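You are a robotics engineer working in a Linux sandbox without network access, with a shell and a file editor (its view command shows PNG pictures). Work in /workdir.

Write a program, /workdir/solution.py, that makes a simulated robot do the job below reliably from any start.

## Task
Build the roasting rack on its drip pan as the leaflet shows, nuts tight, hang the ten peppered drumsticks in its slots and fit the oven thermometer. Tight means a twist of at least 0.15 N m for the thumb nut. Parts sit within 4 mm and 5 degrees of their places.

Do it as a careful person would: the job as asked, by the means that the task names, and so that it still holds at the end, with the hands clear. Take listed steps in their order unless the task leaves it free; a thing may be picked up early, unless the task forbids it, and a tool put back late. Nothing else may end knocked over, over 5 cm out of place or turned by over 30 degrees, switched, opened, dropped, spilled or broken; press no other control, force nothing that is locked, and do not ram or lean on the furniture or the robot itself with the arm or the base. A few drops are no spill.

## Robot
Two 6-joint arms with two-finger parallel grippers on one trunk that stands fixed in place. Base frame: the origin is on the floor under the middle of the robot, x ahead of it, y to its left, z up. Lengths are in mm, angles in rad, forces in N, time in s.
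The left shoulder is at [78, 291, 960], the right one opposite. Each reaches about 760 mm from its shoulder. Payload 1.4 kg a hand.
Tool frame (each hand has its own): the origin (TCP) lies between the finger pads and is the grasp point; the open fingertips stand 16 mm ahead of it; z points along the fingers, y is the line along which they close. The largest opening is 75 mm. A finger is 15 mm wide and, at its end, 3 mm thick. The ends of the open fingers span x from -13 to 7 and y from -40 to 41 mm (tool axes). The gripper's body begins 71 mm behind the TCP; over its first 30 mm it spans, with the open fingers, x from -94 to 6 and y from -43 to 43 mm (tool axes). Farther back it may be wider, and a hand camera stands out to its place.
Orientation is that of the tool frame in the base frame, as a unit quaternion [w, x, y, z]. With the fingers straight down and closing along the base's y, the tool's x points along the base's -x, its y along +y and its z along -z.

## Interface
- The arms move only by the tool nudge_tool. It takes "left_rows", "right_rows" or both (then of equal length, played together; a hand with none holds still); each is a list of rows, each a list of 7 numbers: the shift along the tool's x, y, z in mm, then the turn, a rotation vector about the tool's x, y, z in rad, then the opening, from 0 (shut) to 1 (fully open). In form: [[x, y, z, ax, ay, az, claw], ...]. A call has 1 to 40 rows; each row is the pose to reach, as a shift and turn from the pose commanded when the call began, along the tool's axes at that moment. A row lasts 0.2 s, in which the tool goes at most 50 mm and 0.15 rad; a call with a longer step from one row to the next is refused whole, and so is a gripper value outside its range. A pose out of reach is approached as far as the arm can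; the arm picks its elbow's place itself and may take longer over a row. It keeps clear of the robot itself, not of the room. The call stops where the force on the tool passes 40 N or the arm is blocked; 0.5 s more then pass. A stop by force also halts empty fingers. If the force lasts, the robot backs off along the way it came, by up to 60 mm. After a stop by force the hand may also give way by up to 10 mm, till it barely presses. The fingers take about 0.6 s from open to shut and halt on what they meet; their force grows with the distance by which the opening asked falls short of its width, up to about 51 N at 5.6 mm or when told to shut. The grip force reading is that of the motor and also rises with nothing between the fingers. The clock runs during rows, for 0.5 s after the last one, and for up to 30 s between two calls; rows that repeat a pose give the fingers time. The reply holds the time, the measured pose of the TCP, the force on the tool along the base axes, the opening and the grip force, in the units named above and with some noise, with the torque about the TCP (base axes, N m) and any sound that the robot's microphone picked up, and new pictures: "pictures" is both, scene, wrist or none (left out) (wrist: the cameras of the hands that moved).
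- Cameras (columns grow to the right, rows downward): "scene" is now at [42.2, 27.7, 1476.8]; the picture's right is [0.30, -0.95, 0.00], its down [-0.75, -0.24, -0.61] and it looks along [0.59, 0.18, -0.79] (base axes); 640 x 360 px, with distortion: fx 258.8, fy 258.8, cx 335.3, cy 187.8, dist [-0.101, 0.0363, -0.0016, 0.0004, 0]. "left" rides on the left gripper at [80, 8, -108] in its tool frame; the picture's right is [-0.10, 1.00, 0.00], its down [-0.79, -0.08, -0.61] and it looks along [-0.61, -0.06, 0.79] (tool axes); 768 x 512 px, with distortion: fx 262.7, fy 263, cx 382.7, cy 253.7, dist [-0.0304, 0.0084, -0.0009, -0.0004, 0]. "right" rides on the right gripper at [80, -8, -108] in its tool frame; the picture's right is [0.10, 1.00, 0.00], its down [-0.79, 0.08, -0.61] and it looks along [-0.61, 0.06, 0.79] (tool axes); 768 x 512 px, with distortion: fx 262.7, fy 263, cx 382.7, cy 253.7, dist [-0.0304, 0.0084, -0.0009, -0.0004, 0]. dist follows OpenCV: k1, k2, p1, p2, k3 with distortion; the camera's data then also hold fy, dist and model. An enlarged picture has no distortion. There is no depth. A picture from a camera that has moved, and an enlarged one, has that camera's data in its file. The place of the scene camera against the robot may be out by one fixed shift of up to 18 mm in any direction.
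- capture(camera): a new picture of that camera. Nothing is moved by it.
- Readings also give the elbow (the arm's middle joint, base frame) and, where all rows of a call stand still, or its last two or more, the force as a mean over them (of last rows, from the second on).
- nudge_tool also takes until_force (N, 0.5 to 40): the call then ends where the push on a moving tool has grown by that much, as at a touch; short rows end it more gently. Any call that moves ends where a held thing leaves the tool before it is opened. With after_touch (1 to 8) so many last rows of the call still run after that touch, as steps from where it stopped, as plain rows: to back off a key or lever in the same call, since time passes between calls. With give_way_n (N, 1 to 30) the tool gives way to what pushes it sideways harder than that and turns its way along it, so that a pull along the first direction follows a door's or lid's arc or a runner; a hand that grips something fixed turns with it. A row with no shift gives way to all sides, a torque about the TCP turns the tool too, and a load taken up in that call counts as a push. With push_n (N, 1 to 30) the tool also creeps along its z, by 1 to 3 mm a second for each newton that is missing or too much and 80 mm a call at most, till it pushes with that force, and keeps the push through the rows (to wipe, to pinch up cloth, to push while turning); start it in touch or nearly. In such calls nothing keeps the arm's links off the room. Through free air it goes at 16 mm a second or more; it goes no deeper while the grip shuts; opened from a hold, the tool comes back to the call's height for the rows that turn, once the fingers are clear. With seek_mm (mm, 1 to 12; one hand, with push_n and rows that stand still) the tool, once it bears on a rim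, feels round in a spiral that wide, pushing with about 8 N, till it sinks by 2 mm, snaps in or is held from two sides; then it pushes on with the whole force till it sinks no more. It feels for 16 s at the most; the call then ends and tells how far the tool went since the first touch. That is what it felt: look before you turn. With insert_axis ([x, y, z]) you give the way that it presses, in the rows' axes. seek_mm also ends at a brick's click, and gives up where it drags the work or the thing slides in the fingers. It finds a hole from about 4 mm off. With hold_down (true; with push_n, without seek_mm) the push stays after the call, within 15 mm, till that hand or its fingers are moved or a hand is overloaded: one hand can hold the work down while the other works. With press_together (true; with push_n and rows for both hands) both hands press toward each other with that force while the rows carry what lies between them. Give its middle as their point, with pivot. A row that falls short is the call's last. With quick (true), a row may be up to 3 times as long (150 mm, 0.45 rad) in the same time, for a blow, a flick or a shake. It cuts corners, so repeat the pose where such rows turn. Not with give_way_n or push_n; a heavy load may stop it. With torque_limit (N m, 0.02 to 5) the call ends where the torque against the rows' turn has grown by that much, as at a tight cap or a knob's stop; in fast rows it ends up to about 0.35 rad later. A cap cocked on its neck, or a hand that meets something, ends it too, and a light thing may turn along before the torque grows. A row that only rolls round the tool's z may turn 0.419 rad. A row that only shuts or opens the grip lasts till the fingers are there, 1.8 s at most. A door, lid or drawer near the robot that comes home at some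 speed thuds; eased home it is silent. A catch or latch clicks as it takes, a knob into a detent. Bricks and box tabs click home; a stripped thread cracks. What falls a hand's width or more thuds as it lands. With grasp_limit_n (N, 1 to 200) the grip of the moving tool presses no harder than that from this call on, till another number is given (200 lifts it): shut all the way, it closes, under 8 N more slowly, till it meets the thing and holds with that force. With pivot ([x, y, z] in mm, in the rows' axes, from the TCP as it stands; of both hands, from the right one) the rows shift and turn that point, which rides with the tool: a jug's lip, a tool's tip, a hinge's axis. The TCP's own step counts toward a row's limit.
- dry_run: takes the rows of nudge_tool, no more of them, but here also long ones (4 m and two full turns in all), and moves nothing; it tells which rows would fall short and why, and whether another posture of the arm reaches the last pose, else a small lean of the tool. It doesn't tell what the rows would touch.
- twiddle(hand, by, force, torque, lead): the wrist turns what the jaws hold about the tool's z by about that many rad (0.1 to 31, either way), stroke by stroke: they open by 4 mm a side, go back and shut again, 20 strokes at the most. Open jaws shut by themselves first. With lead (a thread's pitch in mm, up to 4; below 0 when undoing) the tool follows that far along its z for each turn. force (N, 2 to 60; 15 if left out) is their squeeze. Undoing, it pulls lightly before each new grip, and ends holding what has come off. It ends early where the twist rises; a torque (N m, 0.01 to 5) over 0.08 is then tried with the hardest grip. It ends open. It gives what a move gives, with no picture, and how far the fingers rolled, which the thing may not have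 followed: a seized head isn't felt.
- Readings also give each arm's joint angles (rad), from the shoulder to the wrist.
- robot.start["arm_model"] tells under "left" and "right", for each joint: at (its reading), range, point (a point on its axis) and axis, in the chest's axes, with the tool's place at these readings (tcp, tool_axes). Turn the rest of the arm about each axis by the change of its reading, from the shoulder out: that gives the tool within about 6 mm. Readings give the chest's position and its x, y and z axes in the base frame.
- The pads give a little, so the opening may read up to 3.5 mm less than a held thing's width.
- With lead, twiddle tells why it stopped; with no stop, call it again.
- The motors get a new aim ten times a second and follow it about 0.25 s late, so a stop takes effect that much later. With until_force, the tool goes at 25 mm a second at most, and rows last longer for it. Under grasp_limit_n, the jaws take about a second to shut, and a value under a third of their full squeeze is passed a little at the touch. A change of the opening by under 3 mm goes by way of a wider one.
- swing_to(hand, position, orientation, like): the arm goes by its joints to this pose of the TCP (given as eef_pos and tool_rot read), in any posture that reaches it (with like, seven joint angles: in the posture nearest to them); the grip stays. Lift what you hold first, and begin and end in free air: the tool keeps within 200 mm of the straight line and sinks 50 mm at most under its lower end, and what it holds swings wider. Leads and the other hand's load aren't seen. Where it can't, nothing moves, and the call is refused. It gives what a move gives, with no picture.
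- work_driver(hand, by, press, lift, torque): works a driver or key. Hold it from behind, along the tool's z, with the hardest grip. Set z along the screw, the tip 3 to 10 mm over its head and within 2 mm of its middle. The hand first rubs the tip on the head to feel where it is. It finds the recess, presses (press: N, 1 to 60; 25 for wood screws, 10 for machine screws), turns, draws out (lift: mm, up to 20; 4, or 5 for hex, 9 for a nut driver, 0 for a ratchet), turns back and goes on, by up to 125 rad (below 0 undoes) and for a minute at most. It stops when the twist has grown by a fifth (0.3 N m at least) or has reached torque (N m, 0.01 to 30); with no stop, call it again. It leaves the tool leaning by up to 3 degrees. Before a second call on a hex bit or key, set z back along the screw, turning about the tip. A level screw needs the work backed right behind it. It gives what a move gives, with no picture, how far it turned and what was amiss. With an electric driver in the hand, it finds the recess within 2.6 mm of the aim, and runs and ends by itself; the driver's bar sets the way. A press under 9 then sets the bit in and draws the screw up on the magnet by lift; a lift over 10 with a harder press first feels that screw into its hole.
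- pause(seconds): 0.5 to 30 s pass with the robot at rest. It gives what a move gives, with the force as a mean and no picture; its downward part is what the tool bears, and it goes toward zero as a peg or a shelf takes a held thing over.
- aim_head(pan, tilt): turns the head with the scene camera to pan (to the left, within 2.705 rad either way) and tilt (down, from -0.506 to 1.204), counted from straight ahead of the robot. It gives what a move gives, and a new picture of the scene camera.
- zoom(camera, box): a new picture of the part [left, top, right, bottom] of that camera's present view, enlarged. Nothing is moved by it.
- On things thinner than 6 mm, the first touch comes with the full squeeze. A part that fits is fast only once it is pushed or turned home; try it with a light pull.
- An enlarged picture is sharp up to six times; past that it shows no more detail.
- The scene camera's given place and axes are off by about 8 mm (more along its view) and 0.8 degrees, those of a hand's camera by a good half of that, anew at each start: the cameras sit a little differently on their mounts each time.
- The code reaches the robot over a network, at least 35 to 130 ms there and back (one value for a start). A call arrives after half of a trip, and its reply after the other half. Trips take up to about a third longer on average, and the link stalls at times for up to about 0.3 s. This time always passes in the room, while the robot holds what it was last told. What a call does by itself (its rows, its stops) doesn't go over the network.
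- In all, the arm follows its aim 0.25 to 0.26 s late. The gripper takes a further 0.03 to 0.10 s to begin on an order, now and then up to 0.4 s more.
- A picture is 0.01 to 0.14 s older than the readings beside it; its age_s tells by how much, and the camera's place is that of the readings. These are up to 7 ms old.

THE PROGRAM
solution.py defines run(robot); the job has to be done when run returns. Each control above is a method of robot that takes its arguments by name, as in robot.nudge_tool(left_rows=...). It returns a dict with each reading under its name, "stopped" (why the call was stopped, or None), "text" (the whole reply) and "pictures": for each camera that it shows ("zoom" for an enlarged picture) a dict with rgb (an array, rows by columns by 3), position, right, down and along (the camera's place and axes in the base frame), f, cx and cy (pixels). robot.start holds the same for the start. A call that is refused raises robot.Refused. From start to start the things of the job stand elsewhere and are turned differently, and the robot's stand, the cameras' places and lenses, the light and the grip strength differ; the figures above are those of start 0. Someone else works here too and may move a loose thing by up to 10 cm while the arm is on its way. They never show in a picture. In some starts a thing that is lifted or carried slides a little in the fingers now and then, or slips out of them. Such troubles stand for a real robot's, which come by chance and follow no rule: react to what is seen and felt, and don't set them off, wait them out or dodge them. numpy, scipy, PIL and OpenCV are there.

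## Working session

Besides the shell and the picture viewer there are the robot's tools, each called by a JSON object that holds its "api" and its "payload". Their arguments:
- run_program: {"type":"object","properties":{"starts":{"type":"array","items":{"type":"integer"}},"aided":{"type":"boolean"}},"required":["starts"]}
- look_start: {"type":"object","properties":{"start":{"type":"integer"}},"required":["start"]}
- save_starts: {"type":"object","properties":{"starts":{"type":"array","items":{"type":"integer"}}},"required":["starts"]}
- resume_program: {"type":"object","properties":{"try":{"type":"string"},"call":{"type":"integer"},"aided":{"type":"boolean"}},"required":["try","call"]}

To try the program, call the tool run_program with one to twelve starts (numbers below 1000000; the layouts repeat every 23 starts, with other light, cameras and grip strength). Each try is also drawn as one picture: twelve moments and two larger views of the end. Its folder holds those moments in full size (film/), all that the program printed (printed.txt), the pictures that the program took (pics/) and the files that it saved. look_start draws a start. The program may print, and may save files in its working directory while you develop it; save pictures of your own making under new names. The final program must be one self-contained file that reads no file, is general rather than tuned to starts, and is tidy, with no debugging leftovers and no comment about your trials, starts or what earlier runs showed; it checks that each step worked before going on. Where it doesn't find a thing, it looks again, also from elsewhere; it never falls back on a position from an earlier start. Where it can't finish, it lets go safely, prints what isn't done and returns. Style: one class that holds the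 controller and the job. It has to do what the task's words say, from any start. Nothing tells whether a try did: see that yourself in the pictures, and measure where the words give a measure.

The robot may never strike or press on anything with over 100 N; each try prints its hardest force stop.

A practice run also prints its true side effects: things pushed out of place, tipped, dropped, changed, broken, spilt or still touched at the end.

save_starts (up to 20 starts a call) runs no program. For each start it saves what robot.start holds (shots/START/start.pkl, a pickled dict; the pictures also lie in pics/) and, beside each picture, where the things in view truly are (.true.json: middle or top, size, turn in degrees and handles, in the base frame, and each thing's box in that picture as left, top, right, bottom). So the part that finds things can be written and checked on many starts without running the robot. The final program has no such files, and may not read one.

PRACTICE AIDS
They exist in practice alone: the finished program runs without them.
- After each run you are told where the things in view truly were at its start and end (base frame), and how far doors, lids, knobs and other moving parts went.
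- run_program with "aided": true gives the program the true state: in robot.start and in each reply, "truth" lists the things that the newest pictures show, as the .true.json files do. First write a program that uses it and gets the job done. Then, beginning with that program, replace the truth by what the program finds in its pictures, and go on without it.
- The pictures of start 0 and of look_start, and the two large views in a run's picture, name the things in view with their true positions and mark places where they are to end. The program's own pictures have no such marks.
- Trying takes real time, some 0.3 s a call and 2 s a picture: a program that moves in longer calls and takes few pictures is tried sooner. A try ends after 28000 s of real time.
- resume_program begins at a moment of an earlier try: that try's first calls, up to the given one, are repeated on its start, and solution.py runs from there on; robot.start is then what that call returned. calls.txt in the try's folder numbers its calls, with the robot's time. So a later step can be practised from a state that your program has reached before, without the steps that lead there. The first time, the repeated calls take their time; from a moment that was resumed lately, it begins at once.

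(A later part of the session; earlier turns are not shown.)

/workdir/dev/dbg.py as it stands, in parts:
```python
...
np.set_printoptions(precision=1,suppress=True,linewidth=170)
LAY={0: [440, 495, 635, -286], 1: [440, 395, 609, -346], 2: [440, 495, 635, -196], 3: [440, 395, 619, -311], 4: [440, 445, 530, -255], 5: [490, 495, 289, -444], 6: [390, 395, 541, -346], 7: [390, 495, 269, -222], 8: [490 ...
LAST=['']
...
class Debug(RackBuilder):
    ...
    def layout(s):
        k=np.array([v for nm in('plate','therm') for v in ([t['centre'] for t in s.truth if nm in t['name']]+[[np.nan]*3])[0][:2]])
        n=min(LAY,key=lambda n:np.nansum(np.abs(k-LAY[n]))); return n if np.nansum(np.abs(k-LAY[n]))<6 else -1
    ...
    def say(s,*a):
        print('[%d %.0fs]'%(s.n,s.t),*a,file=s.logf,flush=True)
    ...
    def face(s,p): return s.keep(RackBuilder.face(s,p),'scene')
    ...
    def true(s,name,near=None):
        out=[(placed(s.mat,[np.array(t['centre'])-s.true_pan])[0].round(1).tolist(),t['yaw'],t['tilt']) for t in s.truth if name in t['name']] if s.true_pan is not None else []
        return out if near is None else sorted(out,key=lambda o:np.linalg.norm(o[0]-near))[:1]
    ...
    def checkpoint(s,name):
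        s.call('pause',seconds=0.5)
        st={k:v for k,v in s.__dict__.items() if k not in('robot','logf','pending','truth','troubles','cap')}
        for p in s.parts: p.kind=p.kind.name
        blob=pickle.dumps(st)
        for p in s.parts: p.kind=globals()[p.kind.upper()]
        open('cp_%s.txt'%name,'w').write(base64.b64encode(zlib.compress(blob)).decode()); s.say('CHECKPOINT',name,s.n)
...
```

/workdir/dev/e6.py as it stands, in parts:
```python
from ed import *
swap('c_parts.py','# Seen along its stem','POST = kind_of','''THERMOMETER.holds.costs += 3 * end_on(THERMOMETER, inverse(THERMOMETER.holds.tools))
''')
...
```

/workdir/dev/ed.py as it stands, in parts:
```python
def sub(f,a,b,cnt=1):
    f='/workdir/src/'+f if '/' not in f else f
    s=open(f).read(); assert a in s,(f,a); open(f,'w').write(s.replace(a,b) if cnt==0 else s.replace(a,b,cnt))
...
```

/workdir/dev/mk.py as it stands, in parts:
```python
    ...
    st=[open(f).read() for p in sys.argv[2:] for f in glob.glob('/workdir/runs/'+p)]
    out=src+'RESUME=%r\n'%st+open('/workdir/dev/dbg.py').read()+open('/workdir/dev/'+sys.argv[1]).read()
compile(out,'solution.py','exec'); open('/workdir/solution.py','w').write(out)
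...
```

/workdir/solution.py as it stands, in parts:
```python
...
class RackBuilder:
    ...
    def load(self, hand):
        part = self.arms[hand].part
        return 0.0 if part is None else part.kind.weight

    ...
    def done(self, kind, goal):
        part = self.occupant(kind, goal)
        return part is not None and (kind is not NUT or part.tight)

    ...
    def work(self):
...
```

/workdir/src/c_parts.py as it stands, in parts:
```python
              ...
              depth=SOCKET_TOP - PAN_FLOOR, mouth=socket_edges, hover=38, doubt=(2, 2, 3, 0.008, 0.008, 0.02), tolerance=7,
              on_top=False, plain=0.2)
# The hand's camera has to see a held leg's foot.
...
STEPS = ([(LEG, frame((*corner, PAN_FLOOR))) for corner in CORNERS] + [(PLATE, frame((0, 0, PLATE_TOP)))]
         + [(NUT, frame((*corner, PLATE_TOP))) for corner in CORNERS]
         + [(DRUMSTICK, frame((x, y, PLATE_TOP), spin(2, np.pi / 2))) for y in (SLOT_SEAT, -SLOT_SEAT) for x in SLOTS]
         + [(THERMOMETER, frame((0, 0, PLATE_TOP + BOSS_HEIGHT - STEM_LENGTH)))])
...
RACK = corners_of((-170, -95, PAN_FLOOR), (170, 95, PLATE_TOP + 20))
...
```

```bash
cd /workdir/dev; export OMP_NUM_THREADS=1; python - <<'E'
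from ed import *
sub('c_parts.py','on_top=False, plain=0.2)','on_top=False, plain=0.17)')
sub('/workdir/dev/dbg.py','19: [490, 345, 670, -356]}','19: [490, 345, 670, -356], 20: [440, 395, 568, -503], 21: [490, 395, 338, -317], 22: [390, 445, 557, -348]}')
E
cat > x11.py <<'E'
def experiment(s):
    s.say('layout',s.layout()); s.cap=3700
    fit=s.fit; made=set()
    def fit_with_checkpoints(kind,goal):
        name={'nut':'plate','drumstick':'nuts','thermometer':'hung'}.get(kind.name)
        if name and name not in made: made.add(name); s.__dict__.pop('fit'); s.checkpoint(name); s.fit=fit_with_checkpoints
        fit(kind,goal)
    s.fit=fit_with_checkpoints
    try: s.work()
    finally:
        s.cap=1e9; s.face(RACK); s.say('FINAL',s.true('drum'),s.true('therm'),s.true('nut'),s.true('leg'),s.true('plate')); print([k.name for k,g in STEPS if not s.done(k,g)])
E
python mk.py x11.py; cd /tmp; rm -rf /tmp/chk; mkdir /tmp/chk; cd /tmp/chk; python - <<'E'
import runpy,sys,pickle
g=runpy.run_path('/workdir/solution.py')
class R:
    class Refused(Exception): pass
    start=pickle.load(open('/workdir/shots/0/start.pkl','rb'))
    def __getattr__(s,n):
        def f(**k): raise KeyboardInterrupt(n)
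        return f
try: g['run'](R())
except KeyboardInterrupt as e: print('first call',e)
E
cp -r /workdir/src /tmp/src_019
```

```text
06:07 2364 lines
first call aim_head
```

{"api": "run_program", "payload": {"starts": [50,55,62,56,77,88,51,58,64,46,63,53], "aided": true}}

```text
start 50: the program ran to its end; ended at 1564 s after 703 calls; force stops 0; side effects: none; picture: runs/020_start50/film.png
truly, at the start (base frame, mm): rack leg middle [405.0, -255.0, 833.0], turned -90.0 degrees; rack leg middle [405.0, -320.0, 833.0], turned -90.0 degrees; rack leg middle [470.0, -255.0, 833.0], turned -90.0 degrees; rack leg middle [470.0, -320.0, 833.0], turned -90.0 degrees; slotted plate middle [440.0, 445.0, 777.0], turned -90.0 degrees; chicken drumstick middle [299.0, 281.0, 766.0], turned 94.0 degrees; chicken drumstick middle [374.0, 281.0, 766.0], turned 87.0 degrees; chicken drumstick middle [438.0, 281.0, 766.0], turned 92.0 degrees; chicken drumstick middle [512.0, 281.0, 766.0], turned 86.0 degrees; chicken drumstick middle [575.0, 281.0, 766.0], turned 93.0 degrees; chicken drumstick middle [300.0, -121.0, 766.0], turned -92.0 degrees; chicken drumstick middle [374.0, -121.0, 766.0], turned -86.0 degrees; chicken drumstick middle [437.0, -121.0, 766.0], turned -93.0 degrees; chicken drumstick middle [512.0, -121.0, 766.0], turned -87.0 degrees; chicken drumstick middle [575.0, -121.0, 766.0], turned -94.0 degrees; oven thermometer middle [530.0, -255.0, 772.0], turned -51.0 degrees
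truly, at the end (base frame, mm): rack leg middle [296.0, 35.0, 837.0], turned 0.0 degrees; rack leg middle [582.0, 33.0, 837.0], turned 87.0 degrees; rack leg middle [297.0, 125.0, 837.0], turned -3.0 degrees; rack leg middle [582.0, 122.0, 837.0], turned 86.0 degrees; slotted plate middle [439.0, 80.0, 919.0], turned -91.0 degrees; chicken drumstick middle [299.0, 282.0, 766.0], turned 94.0 degrees; chicken drumstick middle [374.0, 282.0, 766.0], turned 87.0 degrees; chicken drumstick middle [438.0, 282.0, 766.0], turned 92.0 degrees; chicken drumstick middle [512.0, 282.0, 766.0], turned 86.0 degrees; chicken drumstick middle [575.0, 282.0, 766.0], turned 93.0 degrees; chicken drumstick middle [300.0, -122.0, 766.0], turned -92.0 degrees; chicken drumstick middle [374.0, -122.0, 766.0], turned -86.0 degrees; chicken drumstick middle [437.0, -122.0, 766.0], turned -93.0 degrees; chicken drumstick middle [512.0, -122.0, 766.0], turned -87.0 degrees; chicken drumstick middle [575.0, -122.0, 766.0], turned -94.0 degrees; oven thermometer middle [527.0, -252.0, 772.0], turned -51.0 degrees
Stopped, since the right arm was stopped: it cannot get there. Not done: 1 nut, 10 drumstick, 1 thermometer.
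['nut', 'drumstick', 'drumstick', 'drumstick', 'drumstick', 'drumstick', 'drumstick', 'drumstick', 'drumstick', 'drumstick', 'drumstick', 'thermometer']

start 55: the program ran to its end; ended at 3710 s after 1641 calls; force stops 0; side effects: none; picture: runs/020_start55/film.png
truly, at the start (base frame, mm): rack leg middle [455.0, -305.0, 833.0], turned -90.0 degrees; rack leg middle [455.0, -370.0, 833.0], turned -90.0 degrees; rack leg middle [520.0, -305.0, 833.0], turned -90.0 degrees; rack leg middle [520.0, -370.0, 833.0], turned -90.0 degrees; slotted plate middle [490.0, 395.0, 777.0], turned -90.0 degrees; chicken drumstick middle [349.0, 231.0, 766.0], turned 94.0 degrees; chicken drumstick middle [424.0, 231.0, 766.0], turned 87.0 degrees; chicken drumstick middle [488.0, 231.0, 766.0], turned 92.0 degrees; chicken drumstick middle [562.0, 231.0, 766.0], turned 86.0 degrees; chicken drumstick middle [625.0, 231.0, 766.0], turned 93.0 degrees; chicken drumstick middle [350.0, -171.0, 766.0], turned -92.0 degrees; chicken drumstick middle [424.0, -171.0, 766.0], turned -86.0 degrees; chicken drumstick middle [487.0, -171.0, 766.0], turned -93.0 degrees; chicken drumstick middle [562.0, -171.0, 766.0], turned -87.0 degrees; chicken drumstick middle [625.0, -171.0, 766.0], turned -94.0 degrees; oven thermometer middle [657.0, -372.0, 758.0], turned -72.0 degrees
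truly, at the end (base frame, mm): rack leg middle [348.0, 77.0, 837.0], turned -4.0 degrees; rack leg middle [348.0, -13.0, 837.0], turned -94.0 degrees; slotted plate middle [490.0, 31.0, 919.0], turned -90.0 degrees; chicken drumstick middle [597.0, 77.0, 858.0], turned -37.0 degrees; chicken drumstick middle [490.0, 74.0, 858.0], turned -88.0 degrees; chicken drumstick middle [546.0, 76.0, 858.0], turned -60.0 degrees; chicken drumstick middle [437.0, 76.0, 858.0], turned -92.0 degrees; chicken drumstick middle [384.0, -11.0, 858.0], turned -61.0 degrees; chicken drumstick middle [597.0, -16.0, 858.0], turned 36.0 degrees; chicken drumstick middle [546.0, -15.0, 858.0], turned 66.0 degrees; chicken drumstick middle [384.0, 77.0, 858.0], turned 51.0 degrees; chicken drumstick middle [492.0, -17.0, 858.0], turned 74.0 degrees; chicken drumstick middle [438.0, -13.0, 858.0], turned 90.0 degrees; oven thermometer middle [657.0, -372.0, 758.0], turned -72.0 degrees; thumb nut middle [634.0, 75.0, 914.0], turned -53.0 degrees; thumb nut middle [348.0, 77.0, 914.0], turned -163.0 degrees
['thermometer']

start 62: the program ran to its end; ended at 2832 s after 1354 calls; force stops 0; side effects: none; picture: runs/020_start62/film.png
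truly, at the start (base frame, mm): rack leg middle [455.0, -355.0, 833.0], turned -90.0 degrees; rack leg middle [455.0, -420.0, 833.0], turned -90.0 degrees; rack leg middle [520.0, -355.0, 833.0], turned -90.0 degrees; rack leg middle [520.0, -420.0, 833.0], turned -90.0 degrees; slotted plate middle [490.0, 345.0, 777.0], turned -90.0 degrees; chicken drumstick middle [349.0, 181.0, 766.0], turned 94.0 degrees; chicken drumstick middle [423.0, 181.0, 766.0], turned 87.0 degrees; chicken drumstick middle [488.0, 181.0, 766.0], turned 92.0 degrees; chicken drumstick middle [562.0, 181.0, 766.0], turned 86.0 degrees; chicken drumstick middle [625.0, 181.0, 766.0], turned 93.0 degrees; chicken drumstick middle [350.0, -221.0, 766.0], turned -92.0 degrees; chicken drumstick middle [424.0, -221.0, 766.0], turned -86.0 degrees; chicken drumstick middle [488.0, -221.0, 766.0], turned -93.0 degrees; chicken drumstick middle [562.0, -221.0, 766.0], turned -87.0 degrees; chicken drumstick middle [625.0, -221.0, 766.0], turned -94.0 degrees; oven thermometer middle [766.0, -437.0, 752.0], turned -114.0 degrees
truly, at the end (base frame, mm): rack leg middle [633.0, 24.0, 837.0], turned -3.0 degrees; rack leg middle [347.0, 26.0, 837.0], turned -4.0 degrees; rack leg middle [347.0, -65.0, 837.0], turned -93.0 degrees; slotted plate middle [490.0, -20.0, 919.0], turned -90.0 degrees; chicken drumstick middle [596.0, 23.0, 858.0], turned -38.0 degrees; chicken drumstick middle [491.0, 27.0, 858.0], turned -85.0 degrees; chicken drumstick middle [545.0, 24.0, 858.0], turned -68.0 degrees; chicken drumstick middle [437.0, 25.0, 858.0], turned -91.0 degrees; chicken drumstick middle [437.0, -63.0, 858.0], turned -109.0 degrees; chicken drumstick middle [383.0, 26.0, 858.0], turned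 45.0 degrees; chicken drumstick middle [546.0, -64.0, 858.0], turned 52.0 degrees; chicken drumstick middle [596.0, -64.0, 858.0], turned 36.0 degrees; chicken drumstick middle [491.0, -66.0, 858.0], turned 87.0 degrees; chicken drumstick middle [384.0, -64.0, 858.0], turned 30.0 degrees; oven thermometer middle [814.0, -409.0, 780.0], turned 48.0 degrees; thumb nut middle [633.0, -65.0, 914.0], turned 179.0 degrees
Stopped, since no thermometer is within reach. Not done: 1 thermometer.
['thermometer']

start 56: the program ran to its end; ended at 1378 s after 802 calls; force stops 0; side effects: none; picture: runs/020_start56/film.png
truly, at the start (base frame, mm): rack leg middle [455.0, -355.0, 833.0], turned -90.0 degrees; rack leg middle [455.0, -420.0, 833.0], turned -90.0 degrees; rack leg middle [520.0, -355.0, 833.0], turned -90.0 degrees; rack leg middle [520.0, -420.0, 833.0], turned -90.0 degrees; slotted plate middle [490.0, 345.0, 777.0], turned -90.0 degrees; chicken drumstick middle [349.0, 181.0, 766.0], turned 94.0 degrees; chicken drumstick middle [424.0, 181.0, 766.0], turned 87.0 degrees; chicken drumstick middle [488.0, 181.0, 766.0], turned 92.0 degrees; chicken drumstick middle [562.0, 181.0, 766.0], turned 86.0 degrees; chicken drumstick middle [625.0, 181.0, 766.0], turned 93.0 degrees; chicken drumstick middle [350.0, -221.0, 766.0], turned -92.0 degrees; chicken drumstick middle [424.0, -221.0, 766.0], turned -86.0 degrees; chicken drumstick middle [487.0, -221.0, 766.0], turned -93.0 degrees; chicken drumstick middle [562.0, -221.0, 766.0], turned -87.0 degrees; chicken drumstick middle [625.0, -221.0, 766.0], turned -94.0 degrees; oven thermometer middle [781.0, -470.0, 780.0], turned 154.0 degrees
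truly, at the end (base frame, mm): rack leg middle [346.0, 27.0, 837.0], turned -1.0 degrees; rack leg middle [445.0, -408.0, 833.0], turned -90.0 degrees; rack leg middle [632.0, 26.0, 837.0], turned -90.0 degrees; rack leg middle [632.0, -64.0, 837.0], turned 0.0 degrees; slotted plate middle [490.0, 347.0, 777.0], turned -90.0 degrees; chicken drumstick middle [348.0, 183.0, 766.0], turned 94.0 degrees; chicken drumstick middle [423.0, 183.0, 766.0], turned 87.0 degrees; chicken drumstick middle [488.0, 183.0, 766.0], turned 92.0 degrees; chicken drumstick middle [562.0, 183.0, 766.0], turned 86.0 degrees; chicken drumstick middle [625.0, 183.0, 766.0], turned 93.0 degrees; chicken drumstick middle [350.0, -219.0, 766.0], turned -92.0 degrees; chicken drumstick middle [424.0, -219.0, 766.0], turned -86.0 degrees; chicken drumstick middle [487.0, -219.0, 766.0], turned -93.0 degrees; chicken drumstick middle [561.0, -220.0, 766.0], turned -87.0 degrees; chicken drumstick middle [624.0, -220.0, 766.0], turned -94.0 degrees; oven thermometer middle [781.0, -470.0, 780.0], turned 154.0 degrees
Stopped, since no leg is in sight. Not done: 1 leg, 1 plate, 4 nut, 10 drumstick, 1 thermometer.
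['leg', 'plate', 'nut', 'nut', 'nut', 'nut', 'drumstick', 'drumstick', 'drumstick', 'drumstick', 'drumstick', 'drumstick', 'drumstick', 'drumstick', 'drumstick', 'drumstick', 'thermometer']

start 77: the program ran to its end; ended at 2721 s after 1492 calls; force stops 0; side effects: none; picture: runs/020_start77/film.png
truly, at the start (base frame, mm): rack leg middle [455.0, -305.0, 833.0], turned -90.0 degrees; rack leg middle [455.0, -370.0, 833.0], turned -90.0 degrees; rack leg middle [520.0, -305.0, 833.0], turned -90.0 degrees; rack leg middle [520.0, -370.0, 833.0], turned -90.0 degrees; slotted plate middle [490.0, 395.0, 777.0], turned -90.0 degrees; chicken drumstick middle [349.0, 231.0, 766.0], turned 94.0 degrees; chicken drumstick middle [424.0, 231.0, 766.0], turned 87.0 degrees; chicken drumstick middle [488.0, 231.0, 766.0], turned 92.0 degrees; chicken drumstick middle [562.0, 231.0, 766.0], turned 86.0 degrees; chicken drumstick middle [625.0, 231.0, 766.0], turned 93.0 degrees; chicken drumstick middle [350.0, -171.0, 766.0], turned -92.0 degrees; chicken drumstick middle [424.0, -171.0, 766.0], turned -86.0 degrees; chicken drumstick middle [487.0, -171.0, 766.0], turned -93.0 degrees; chicken drumstick middle [562.0, -171.0, 766.0], turned -87.0 degrees; chicken drumstick middle [625.0, -171.0, 766.0], turned -94.0 degrees; oven thermometer middle [669.0, -457.0, 780.0], turned -22.0 degrees
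truly, at the end (base frame, mm): rack leg middle [347.0, -14.0, 837.0], turned -93.0 degrees; rack leg middle [632.0, -16.0, 837.0], turned -92.0 degrees; rack leg middle [634.0, 74.0, 837.0], turned -2.0 degrees; rack leg middle [347.0, 76.0, 837.0], turned -2.0 degrees; slotted plate middle [490.0, 30.0, 919.0], turned -90.0 degrees; chicken drumstick middle [598.0, 75.0, 858.0], turned -38.0 degrees; chicken drumstick middle [490.0, 76.0, 858.0], turned -90.0 degrees; chicken drumstick middle [543.0, 75.0, 858.0], turned -72.0 degrees; chicken drumstick middle [438.0, 76.0, 858.0], turned -91.0 degrees; chicken drumstick middle [382.0, 143.0, 774.0], turned -90.0 degrees; chicken drumstick middle [382.0, 72.0, 858.0], turned 41.0 degrees; chicken drumstick middle [542.0, -14.0, 858.0], turned 64.0 degrees; chicken drumstick middle [597.0, -14.0, 858.0], turned 40.0 degrees; chicken drumstick middle [488.0, -13.0, 858.0], turned 70.0 degrees; chicken drumstick middle [625.0, -172.0, 766.0], turned -94.0 degrees; oven thermometer middle [351.0, -357.0, 762.0], turned 126.0 degrees
Stopped, since no drumstick is within reach. Not done: 2 drumstick, 1 thermometer.
['drumstick', 'drumstick', 'thermometer']

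start 88: the program ran to its end; ended at 3271 s after 1721 calls; force stops 0; side effects: none; picture: runs/020_start88/film.png
truly, at the start (base frame, mm): rack leg middle [455.0, -355.0, 833.0], turned -90.0 degrees; rack leg middle [455.0, -420.0, 833.0], turned -90.0 degrees; rack leg middle [520.0, -355.0, 833.0], turned -90.0 degrees; rack leg middle [520.0, -420.0, 833.0], turned -90.0 degrees; slotted plate middle [490.0, 345.0, 777.0], turned -90.0 degrees; chicken drumstick middle [349.0, 181.0, 766.0], turned 94.0 degrees; chicken drumstick middle [423.0, 181.0, 766.0], turned 87.0 degrees; chicken drumstick middle [488.0, 181.0, 766.0], turned 92.0 degrees; chicken drumstick middle [562.0, 181.0, 766.0], turned 86.0 degrees; chicken drumstick middle [625.0, 181.0, 766.0], turned 93.0 degrees; chicken drumstick middle [350.0, -221.0, 766.0], turned -92.0 degrees; chicken drumstick middle [425.0, -221.0, 766.0], turned -86.0 degrees; chicken drumstick middle [488.0, -221.0, 766.0], turned -93.0 degrees; chicken drumstick middle [562.0, -221.0, 766.0], turned -87.0 degrees; chicken drumstick middle [625.0, -221.0, 766.0], turned -94.0 degrees; oven thermometer middle [671.0, -356.0, 758.0], turned 7.0 degrees
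truly, at the end (base frame, mm): rack leg middle [638.0, 15.0, 837.0], turned -5.0 degrees; rack leg middle [352.0, 25.0, 837.0], turned -6.0 degrees; rack leg middle [349.0, -65.0, 837.0], turned -96.0 degrees; slotted plate middle [492.0, -25.0, 919.0], turned -91.0 degrees; chicken drumstick middle [600.0, 15.0, 858.0], turned -40.0 degrees; chicken drumstick middle [492.0, 19.0, 858.0], turned -72.0 degrees; chicken drumstick middle [546.0, 17.0, 858.0], turned -49.0 degrees; chicken drumstick middle [439.0, 20.0, 858.0], turned -90.0 degrees; chicken drumstick middle [438.0, -69.0, 858.0], turned -87.0 degrees; chicken drumstick middle [546.0, -70.0, 858.0], turned 74.0 degrees; chicken drumstick middle [599.0, -71.0, 858.0], turned 37.0 degrees; chicken drumstick middle [388.0, 20.0, 858.0], turned 29.0 degrees; chicken drumstick middle [493.0, -67.0, 858.0], turned 96.0 degrees; chicken drumstick middle [385.0, -67.0, 858.0], turned 56.0 degrees; oven thermometer middle [493.0, -25.0, 908.0], turned -86.0 degrees; thumb nut middle [352.0, 25.0, 914.0], turned -166.0 degrees
The rack is built, with its nuts tight, the drumsticks hung and the thermometer fitted.
[]

start 51: the program ran to its end; ended at 1380 s after 778 calls; force stops 0; side effects: none; picture: runs/020_start51/film.png
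truly, at the start (base frame, mm): rack leg middle [455.0, -205.0, 833.0], turned -90.0 degrees; rack leg middle [455.0, -270.0, 833.0], turned -90.0 degrees; rack leg middle [520.0, -205.0, 833.0], turned -90.0 degrees; rack leg middle [520.0, -270.0, 833.0], turned -90.0 degrees; slotted plate middle [490.0, 495.0, 777.0], turned -90.0 degrees; chicken drumstick middle [348.0, 331.0, 766.0], turned 94.0 degrees; chicken drumstick middle [423.0, 331.0, 766.0], turned 87.0 degrees; chicken drumstick middle [488.0, 331.0, 766.0], turned 92.0 degrees; chicken drumstick middle [562.0, 331.0, 766.0], turned 86.0 degrees; chicken drumstick middle [625.0, 331.0, 766.0], turned 93.0 degrees; chicken drumstick middle [350.0, -71.0, 766.0], turned -92.0 degrees; chicken drumstick middle [424.0, -71.0, 766.0], turned -86.0 degrees; chicken drumstick middle [487.0, -71.0, 766.0], turned -93.0 degrees; chicken drumstick middle [562.0, -71.0, 766.0], turned -87.0 degrees; chicken drumstick middle [625.0, -71.0, 766.0], turned -94.0 degrees; oven thermometer middle [289.0, -443.0, 780.0], turned 160.0 degrees
truly, at the end (base frame, mm): rack leg middle [359.0, 211.0, 837.0], turned -88.0 degrees; rack leg middle [647.0, 130.0, 837.0], turned 92.0 degrees; rack leg middle [361.0, 121.0, 837.0], turned 1.0 degrees; rack leg middle [644.0, 220.0, 837.0], turned 92.0 degrees; slotted plate middle [502.0, 169.0, 919.0], turned -88.0 degrees; chicken drumstick middle [355.0, 367.0, 766.0], turned 96.0 degrees; chicken drumstick middle [430.0, 369.0, 766.0], turned 89.0 degrees; chicken drumstick middle [495.0, 371.0, 766.0], turned 94.0 degrees; chicken drumstick middle [569.0, 374.0, 766.0], turned 88.0 degrees; chicken drumstick middle [632.0, 376.0, 766.0], turned 95.0 degrees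; chicken drumstick middle [369.0, -35.0, 766.0], turned -90.0 degrees; chicken drumstick middle [443.0, -33.0, 766.0], turned -84.0 degrees; chicken drumstick middle [506.0, -31.0, 766.0], turned -91.0 degrees; chicken drumstick middle [580.0, -29.0, 766.0], turned -85.0 degrees; chicken drumstick middle [643.0, -27.0, 766.0], turned -92.0 degrees; oven thermometer middle [289.0, -443.0, 780.0], turned 160.0 degrees
Stopped, since the fingers miss a nut. Not done: 4 nut, 10 drumstick, 1 thermometer.
['nut', 'nut', 'nut', 'nut', 'drumstick', 'drumstick', 'drumstick', 'drumstick', 'drumstick', 'drumstick', 'drumstick', 'drumstick', 'drumstick', 'drumstick', 'thermometer']

start 58: the program ran to its end; ended at 318 s after 244 calls; force stops 0; side effects: none; picture: runs/020_start58/film.png
truly, at the start (base frame, mm): rack leg middle [455.0, -405.0, 833.0], turned -90.0 degrees; rack leg middle [455.0, -470.0, 833.0], turned -90.0 degrees; rack leg middle [520.0, -405.0, 833.0], turned -90.0 degrees; rack leg middle [520.0, -470.0, 833.0], turned -90.0 degrees; slotted plate middle [490.0, 295.0, 777.0], turned -90.0 degrees; chicken drumstick middle [349.0, 131.0, 766.0], turned 94.0 degrees; chicken drumstick middle [424.0, 131.0, 766.0], turned 87.0 degrees; chicken drumstick middle [488.0, 131.0, 766.0], turned 92.0 degrees; chicken drumstick middle [562.0, 131.0, 766.0], turned 86.0 degrees; chicken drumstick middle [625.0, 131.0, 766.0], turned 93.0 degrees; chicken drumstick middle [350.0, -271.0, 766.0], turned -92.0 degrees; chicken drumstick middle [424.0, -271.0, 766.0], turned -86.0 degrees; chicken drumstick middle [487.0, -271.0, 766.0], turned -93.0 degrees; chicken drumstick middle [562.0, -271.0, 766.0], turned -87.0 degrees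; chicken drumstick middle [625.0, -271.0, 766.0], turned -94.0 degrees; oven thermometer middle [326.0, -383.0, 772.0], turned 160.0 degrees
truly, at the end (base frame, mm): rack leg middle [495.0, -388.0, 833.0], turned -87.0 degrees; rack leg middle [359.0, -472.0, 756.0], turned 174.0 degrees; rack leg middle [563.0, -385.0, 833.0], turned -87.0 degrees; rack leg middle [551.0, -459.0, 833.0], turned -88.0 degrees; slotted plate middle [496.0, 303.0, 777.0], turned -87.0 degrees; chicken drumstick middle [362.0, 133.0, 766.0], turned 97.0 degrees; chicken drumstick middle [437.0, 137.0, 766.0], turned 90.0 degrees; chicken drumstick middle [502.0, 140.0, 766.0], turned 95.0 degrees; chicken drumstick middle [576.0, 143.0, 766.0], turned 89.0 degrees; chicken drumstick middle [639.0, 146.0, 766.0], turned 95.0 degrees; chicken drumstick middle [382.0, -268.0, 766.0], turned -89.0 degrees; chicken drumstick middle [455.0, -265.0, 766.0], turned -84.0 degrees; chicken drumstick middle [518.0, -262.0, 766.0], turned -91.0 degrees; chicken drumstick middle [591.0, -260.0, 766.0], turned -85.0 degrees; chicken drumstick middle [654.0, -257.0, 766.0], turned -92.0 degrees; oven thermometer middle [414.0, -398.0, 772.0], turned -18.0 degrees
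Stopped, since a leg is no longer where it was. Not done: 4 leg, 1 plate, 4 nut, 10 drumstick, 1 thermometer.
['leg', 'leg', 'leg', 'leg', 'plate', 'nut', 'nut', 'nut', 'nut', 'drumstick', 'drumstick', 'drumstick', 'drumstick', 'drumstick', 'drumstick', 'drumstick', 'drumstick', 'drumstick', 'drumstick', 'thermometer']

start 64: the program ran to its end; ended at 2280 s after 1130 calls; force stops 0; side effects: none; picture: runs/020_start64/film.png
truly, at the start (base frame, mm): rack leg middle [355.0, -255.0, 833.0], turned -90.0 degrees; rack leg middle [355.0, -320.0, 833.0], turned -90.0 degrees; rack leg middle [420.0, -255.0, 833.0], turned -90.0 degrees; rack leg middle [420.0, -320.0, 833.0], turned -90.0 degrees; slotted plate middle [390.0, 445.0, 777.0], turned -90.0 degrees; chicken drumstick middle [249.0, 281.0, 766.0], turned 94.0 degrees; chicken drumstick middle [324.0, 281.0, 766.0], turned 87.0 degrees; chicken drumstick middle [388.0, 281.0, 766.0], turned 92.0 degrees; chicken drumstick middle [462.0, 281.0, 766.0], turned 86.0 degrees; chicken drumstick middle [525.0, 281.0, 766.0], turned 93.0 degrees; chicken drumstick middle [250.0, -121.0, 766.0], turned -92.0 degrees; chicken drumstick middle [324.0, -121.0, 766.0], turned -86.0 degrees; chicken drumstick middle [387.0, -121.0, 766.0], turned -93.0 degrees; chicken drumstick middle [462.0, -121.0, 766.0], turned -87.0 degrees; chicken drumstick middle [525.0, -121.0, 766.0], turned -94.0 degrees; oven thermometer middle [606.0, -130.0, 762.0], turned 46.0 degrees
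truly, at the end (base frame, mm): rack leg middle [247.0, 35.0, 837.0], turned -2.0 degrees; rack leg middle [247.0, 125.0, 837.0], turned -3.0 degrees; rack leg middle [533.0, 125.0, 837.0], turned 87.0 degrees; slotted plate middle [390.0, 80.0, 919.0], turned -90.0 degrees; chicken drumstick middle [282.0, 122.0, 858.0], turned -45.0 degrees; chicken drumstick middle [391.0, 124.0, 858.0], turned -88.0 degrees; chicken drumstick middle [497.0, 127.0, 858.0], turned -35.0 degrees; chicken drumstick middle [336.0, 121.0, 858.0], turned -92.0 degrees; chicken drumstick middle [443.0, 125.0, 858.0], turned -90.0 degrees; chicken drumstick middle [496.0, 36.0, 858.0], turned 36.0 degrees; chicken drumstick middle [442.0, 36.0, 858.0], turned 92.0 degrees; chicken drumstick middle [388.0, 37.0, 858.0], turned 91.0 degrees; chicken drumstick middle [334.0, 36.0, 858.0], turned 93.0 degrees; chicken drumstick middle [281.0, 37.0, 858.0], turned 46.0 degrees; oven thermometer middle [390.0, 79.0, 908.0], turned -64.0 degrees; thumb nut middle [533.0, 125.0, 914.0], turned -162.0 degrees
The rack is built, with its nuts tight, the drumsticks hung and the thermometer fitted.
[]

start 46: the program ran to its end; ended at 3705 s after 1787 calls; force stops 0; side effects: rs drum9 on the floor; picture: runs/020_start46/film.png
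truly, at the start (base frame, mm): rack leg middle [405.0, -205.0, 833.0], turned -90.0 degrees; rack leg middle [405.0, -270.0, 833.0], turned -90.0 degrees; rack leg middle [470.0, -205.0, 833.0], turned -90.0 degrees; rack leg middle [470.0, -270.0, 833.0], turned -90.0 degrees; slotted plate middle [440.0, 495.0, 777.0], turned -90.0 degrees; chicken drumstick middle [299.0, 331.0, 766.0], turned 94.0 degrees; chicken drumstick middle [374.0, 331.0, 766.0], turned 87.0 degrees; chicken drumstick middle [438.0, 331.0, 766.0], turned 92.0 degrees; chicken drumstick middle [512.0, 331.0, 766.0], turned 86.0 degrees; chicken drumstick middle [575.0, 331.0, 766.0], turned 93.0 degrees; chicken drumstick middle [300.0, -71.0, 766.0], turned -92.0 degrees; chicken drumstick middle [374.0, -71.0, 766.0], turned -86.0 degrees; chicken drumstick middle [437.0, -71.0, 766.0], turned -93.0 degrees; chicken drumstick middle [512.0, -71.0, 766.0], turned -87.0 degrees; chicken drumstick middle [575.0, -71.0, 766.0], turned -94.0 degrees; oven thermometer middle [635.0, -287.0, 784.0], turned -63.0 degrees
truly, at the end (base frame, mm): rack leg middle [292.0, 100.0, 837.0], turned -6.0 degrees; rack leg middle [577.0, 87.0, 837.0], turned 84.0 degrees; rack leg middle [296.0, 190.0, 837.0], turned -6.0 degrees; rack leg middle [581.0, 176.0, 837.0], turned 85.0 degrees; slotted plate middle [436.0, 138.0, 919.0], turned -92.0 degrees; chicken drumstick middle [547.0, 178.0, 858.0], turned -38.0 degrees; chicken drumstick middle [386.0, 183.0, 858.0], turned -91.0 degrees; chicken drumstick middle [494.0, 181.0, 858.0], turned -83.0 degrees; chicken drumstick middle [439.0, 181.0, 858.0], turned -94.0 degrees; chicken drumstick middle [332.0, 186.0, 858.0], turned -45.0 degrees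; chicken drumstick middle [540.0, 89.0, 858.0], turned 34.0 degrees; chicken drumstick middle [436.0, 95.0, 858.0], turned 77.0 degrees; chicken drumstick middle [488.0, 91.0, 858.0], turned 76.0 degrees; chicken drumstick middle [379.0, 94.0, 858.0], turned 89.0 degrees; oven thermometer middle [436.0, 139.0, 908.0], turned 142.0 degrees; thumb nut middle [292.0, 100.0, 914.0], turned 80.0 degrees
['drumstick']

start 63: the program ran to its end; ended at 2445 s after 1218 calls; force stops 0; side effects: none; picture: runs/020_start63/film.png
truly, at the start (base frame, mm): rack leg middle [455.0, -305.0, 833.0], turned -90.0 degrees; rack leg middle [455.0, -370.0, 833.0], turned -90.0 degrees; rack leg middle [520.0, -305.0, 833.0], turned -90.0 degrees; rack leg middle [520.0, -370.0, 833.0], turned -90.0 degrees; slotted plate middle [490.0, 395.0, 777.0], turned -90.0 degrees; chicken drumstick middle [348.0, 231.0, 766.0], turned 94.0 degrees; chicken drumstick middle [423.0, 231.0, 766.0], turned 87.0 degrees; chicken drumstick middle [488.0, 231.0, 766.0], turned 92.0 degrees; chicken drumstick middle [562.0, 231.0, 766.0], turned 86.0 degrees; chicken drumstick middle [625.0, 231.0, 766.0], turned 93.0 degrees; chicken drumstick middle [350.0, -171.0, 766.0], turned -92.0 degrees; chicken drumstick middle [424.0, -171.0, 766.0], turned -86.0 degrees; chicken drumstick middle [488.0, -171.0, 766.0], turned -93.0 degrees; chicken drumstick middle [562.0, -171.0, 766.0], turned -87.0 degrees; chicken drumstick middle [625.0, -171.0, 766.0], turned -94.0 degrees; oven thermometer middle [683.0, -329.0, 784.0], turned 145.0 degrees
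truly, at the end (base frame, mm): rack leg middle [347.0, 75.0, 837.0], turned -2.0 degrees; rack leg middle [344.0, -14.0, 837.0], turned -3.0 degrees; slotted plate middle [488.0, 27.0, 919.0], turned -92.0 degrees; chicken drumstick middle [596.0, 70.0, 858.0], turned -39.0 degrees; chicken drumstick middle [490.0, 71.0, 858.0], turned -85.0 degrees; chicken drumstick middle [543.0, 70.0, 858.0], turned -54.0 degrees; chicken drumstick middle [435.0, 74.0, 858.0], turned -93.0 degrees; chicken drumstick middle [382.0, 76.0, 858.0], turned -62.0 degrees; chicken drumstick middle [594.0, -20.0, 858.0], turned 35.0 degrees; chicken drumstick middle [487.0, -18.0, 858.0], turned 90.0 degrees; chicken drumstick middle [542.0, -18.0, 858.0], turned 73.0 degrees; chicken drumstick middle [434.0, -14.0, 858.0], turned 89.0 degrees; chicken drumstick middle [381.0, -15.0, 858.0], turned 41.0 degrees; oven thermometer middle [489.0, 27.0, 908.0], turned -126.0 degrees; thumb nut middle [347.0, 75.0, 914.0], turned 176.0 degrees; thumb nut middle [632.0, 68.0, 914.0], turned 50.0 degrees
The rack is built, with its nuts tight, the drumsticks hung and the thermometer fitted.
[]

start 53: the program ran to its end; ended at 3469 s after 1809 calls; force stops 0; side effects: none; picture: runs/020_start53/film.png
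truly, at the start (base frame, mm): rack leg middle [355.0, -205.0, 833.0], turned -90.0 degrees; rack leg middle [355.0, -270.0, 833.0], turned -90.0 degrees; rack leg middle [420.0, -205.0, 833.0], turned -90.0 degrees; rack leg middle [420.0, -270.0, 833.0], turned -90.0 degrees; slotted plate middle [390.0, 495.0, 777.0], turned -90.0 degrees; chicken drumstick middle [248.0, 331.0, 766.0], turned 94.0 degrees; chicken drumstick middle [323.0, 331.0, 766.0], turned 87.0 degrees; chicken drumstick middle [388.0, 331.0, 766.0], turned 92.0 degrees; chicken drumstick middle [462.0, 331.0, 766.0], turned 86.0 degrees; chicken drumstick middle [525.0, 331.0, 766.0], turned 93.0 degrees; chicken drumstick middle [250.0, -71.0, 766.0], turned -92.0 degrees; chicken drumstick middle [324.0, -71.0, 766.0], turned -86.0 degrees; chicken drumstick middle [387.0, -71.0, 766.0], turned -93.0 degrees; chicken drumstick middle [462.0, -71.0, 766.0], turned -87.0 degrees; chicken drumstick middle [525.0, -71.0, 766.0], turned -94.0 degrees; oven thermometer middle [269.0, -222.0, 772.0], turned 85.0 degrees
truly, at the end (base frame, mm): rack leg middle [246.0, 187.0, 837.0], turned -5.0 degrees; rack leg middle [244.0, 97.0, 837.0], turned -5.0 degrees; rack leg middle [529.0, 88.0, 837.0], turned 85.0 degrees; slotted plate middle [389.0, 137.0, 919.0], turned -92.0 degrees; chicken drumstick middle [497.0, 177.0, 858.0], turned -39.0 degrees; chicken drumstick middle [334.0, 187.0, 858.0], turned -74.0 degrees; chicken drumstick middle [443.0, 179.0, 858.0], turned -91.0 degrees; chicken drumstick middle [392.0, 180.0, 858.0], turned -95.0 degrees; chicken drumstick middle [332.0, 95.0, 858.0], turned -102.0 degrees; chicken drumstick middle [281.0, 184.0, 858.0], turned 45.0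 degrees; chicken drumstick middle [444.0, 90.0, 858.0], turned 84.0 degrees; chicken drumstick middle [496.0, 91.0, 858.0], turned 35.0 degrees; chicken drumstick middle [389.0, 89.0, 858.0], turned 86.0 degrees; chicken drumstick middle [353.0, 150.0, 771.0], turned 173.0 degrees; oven thermometer middle [333.0, -370.0, 762.0], turned 60.0 degrees; thumb nut middle [244.0, 97.0, 914.0], turned -85.0 degrees
Stopped, since no drumstick is in sight. Not done: 1 drumstick, 1 thermometer.
['drumstick', 'thermometer']
```

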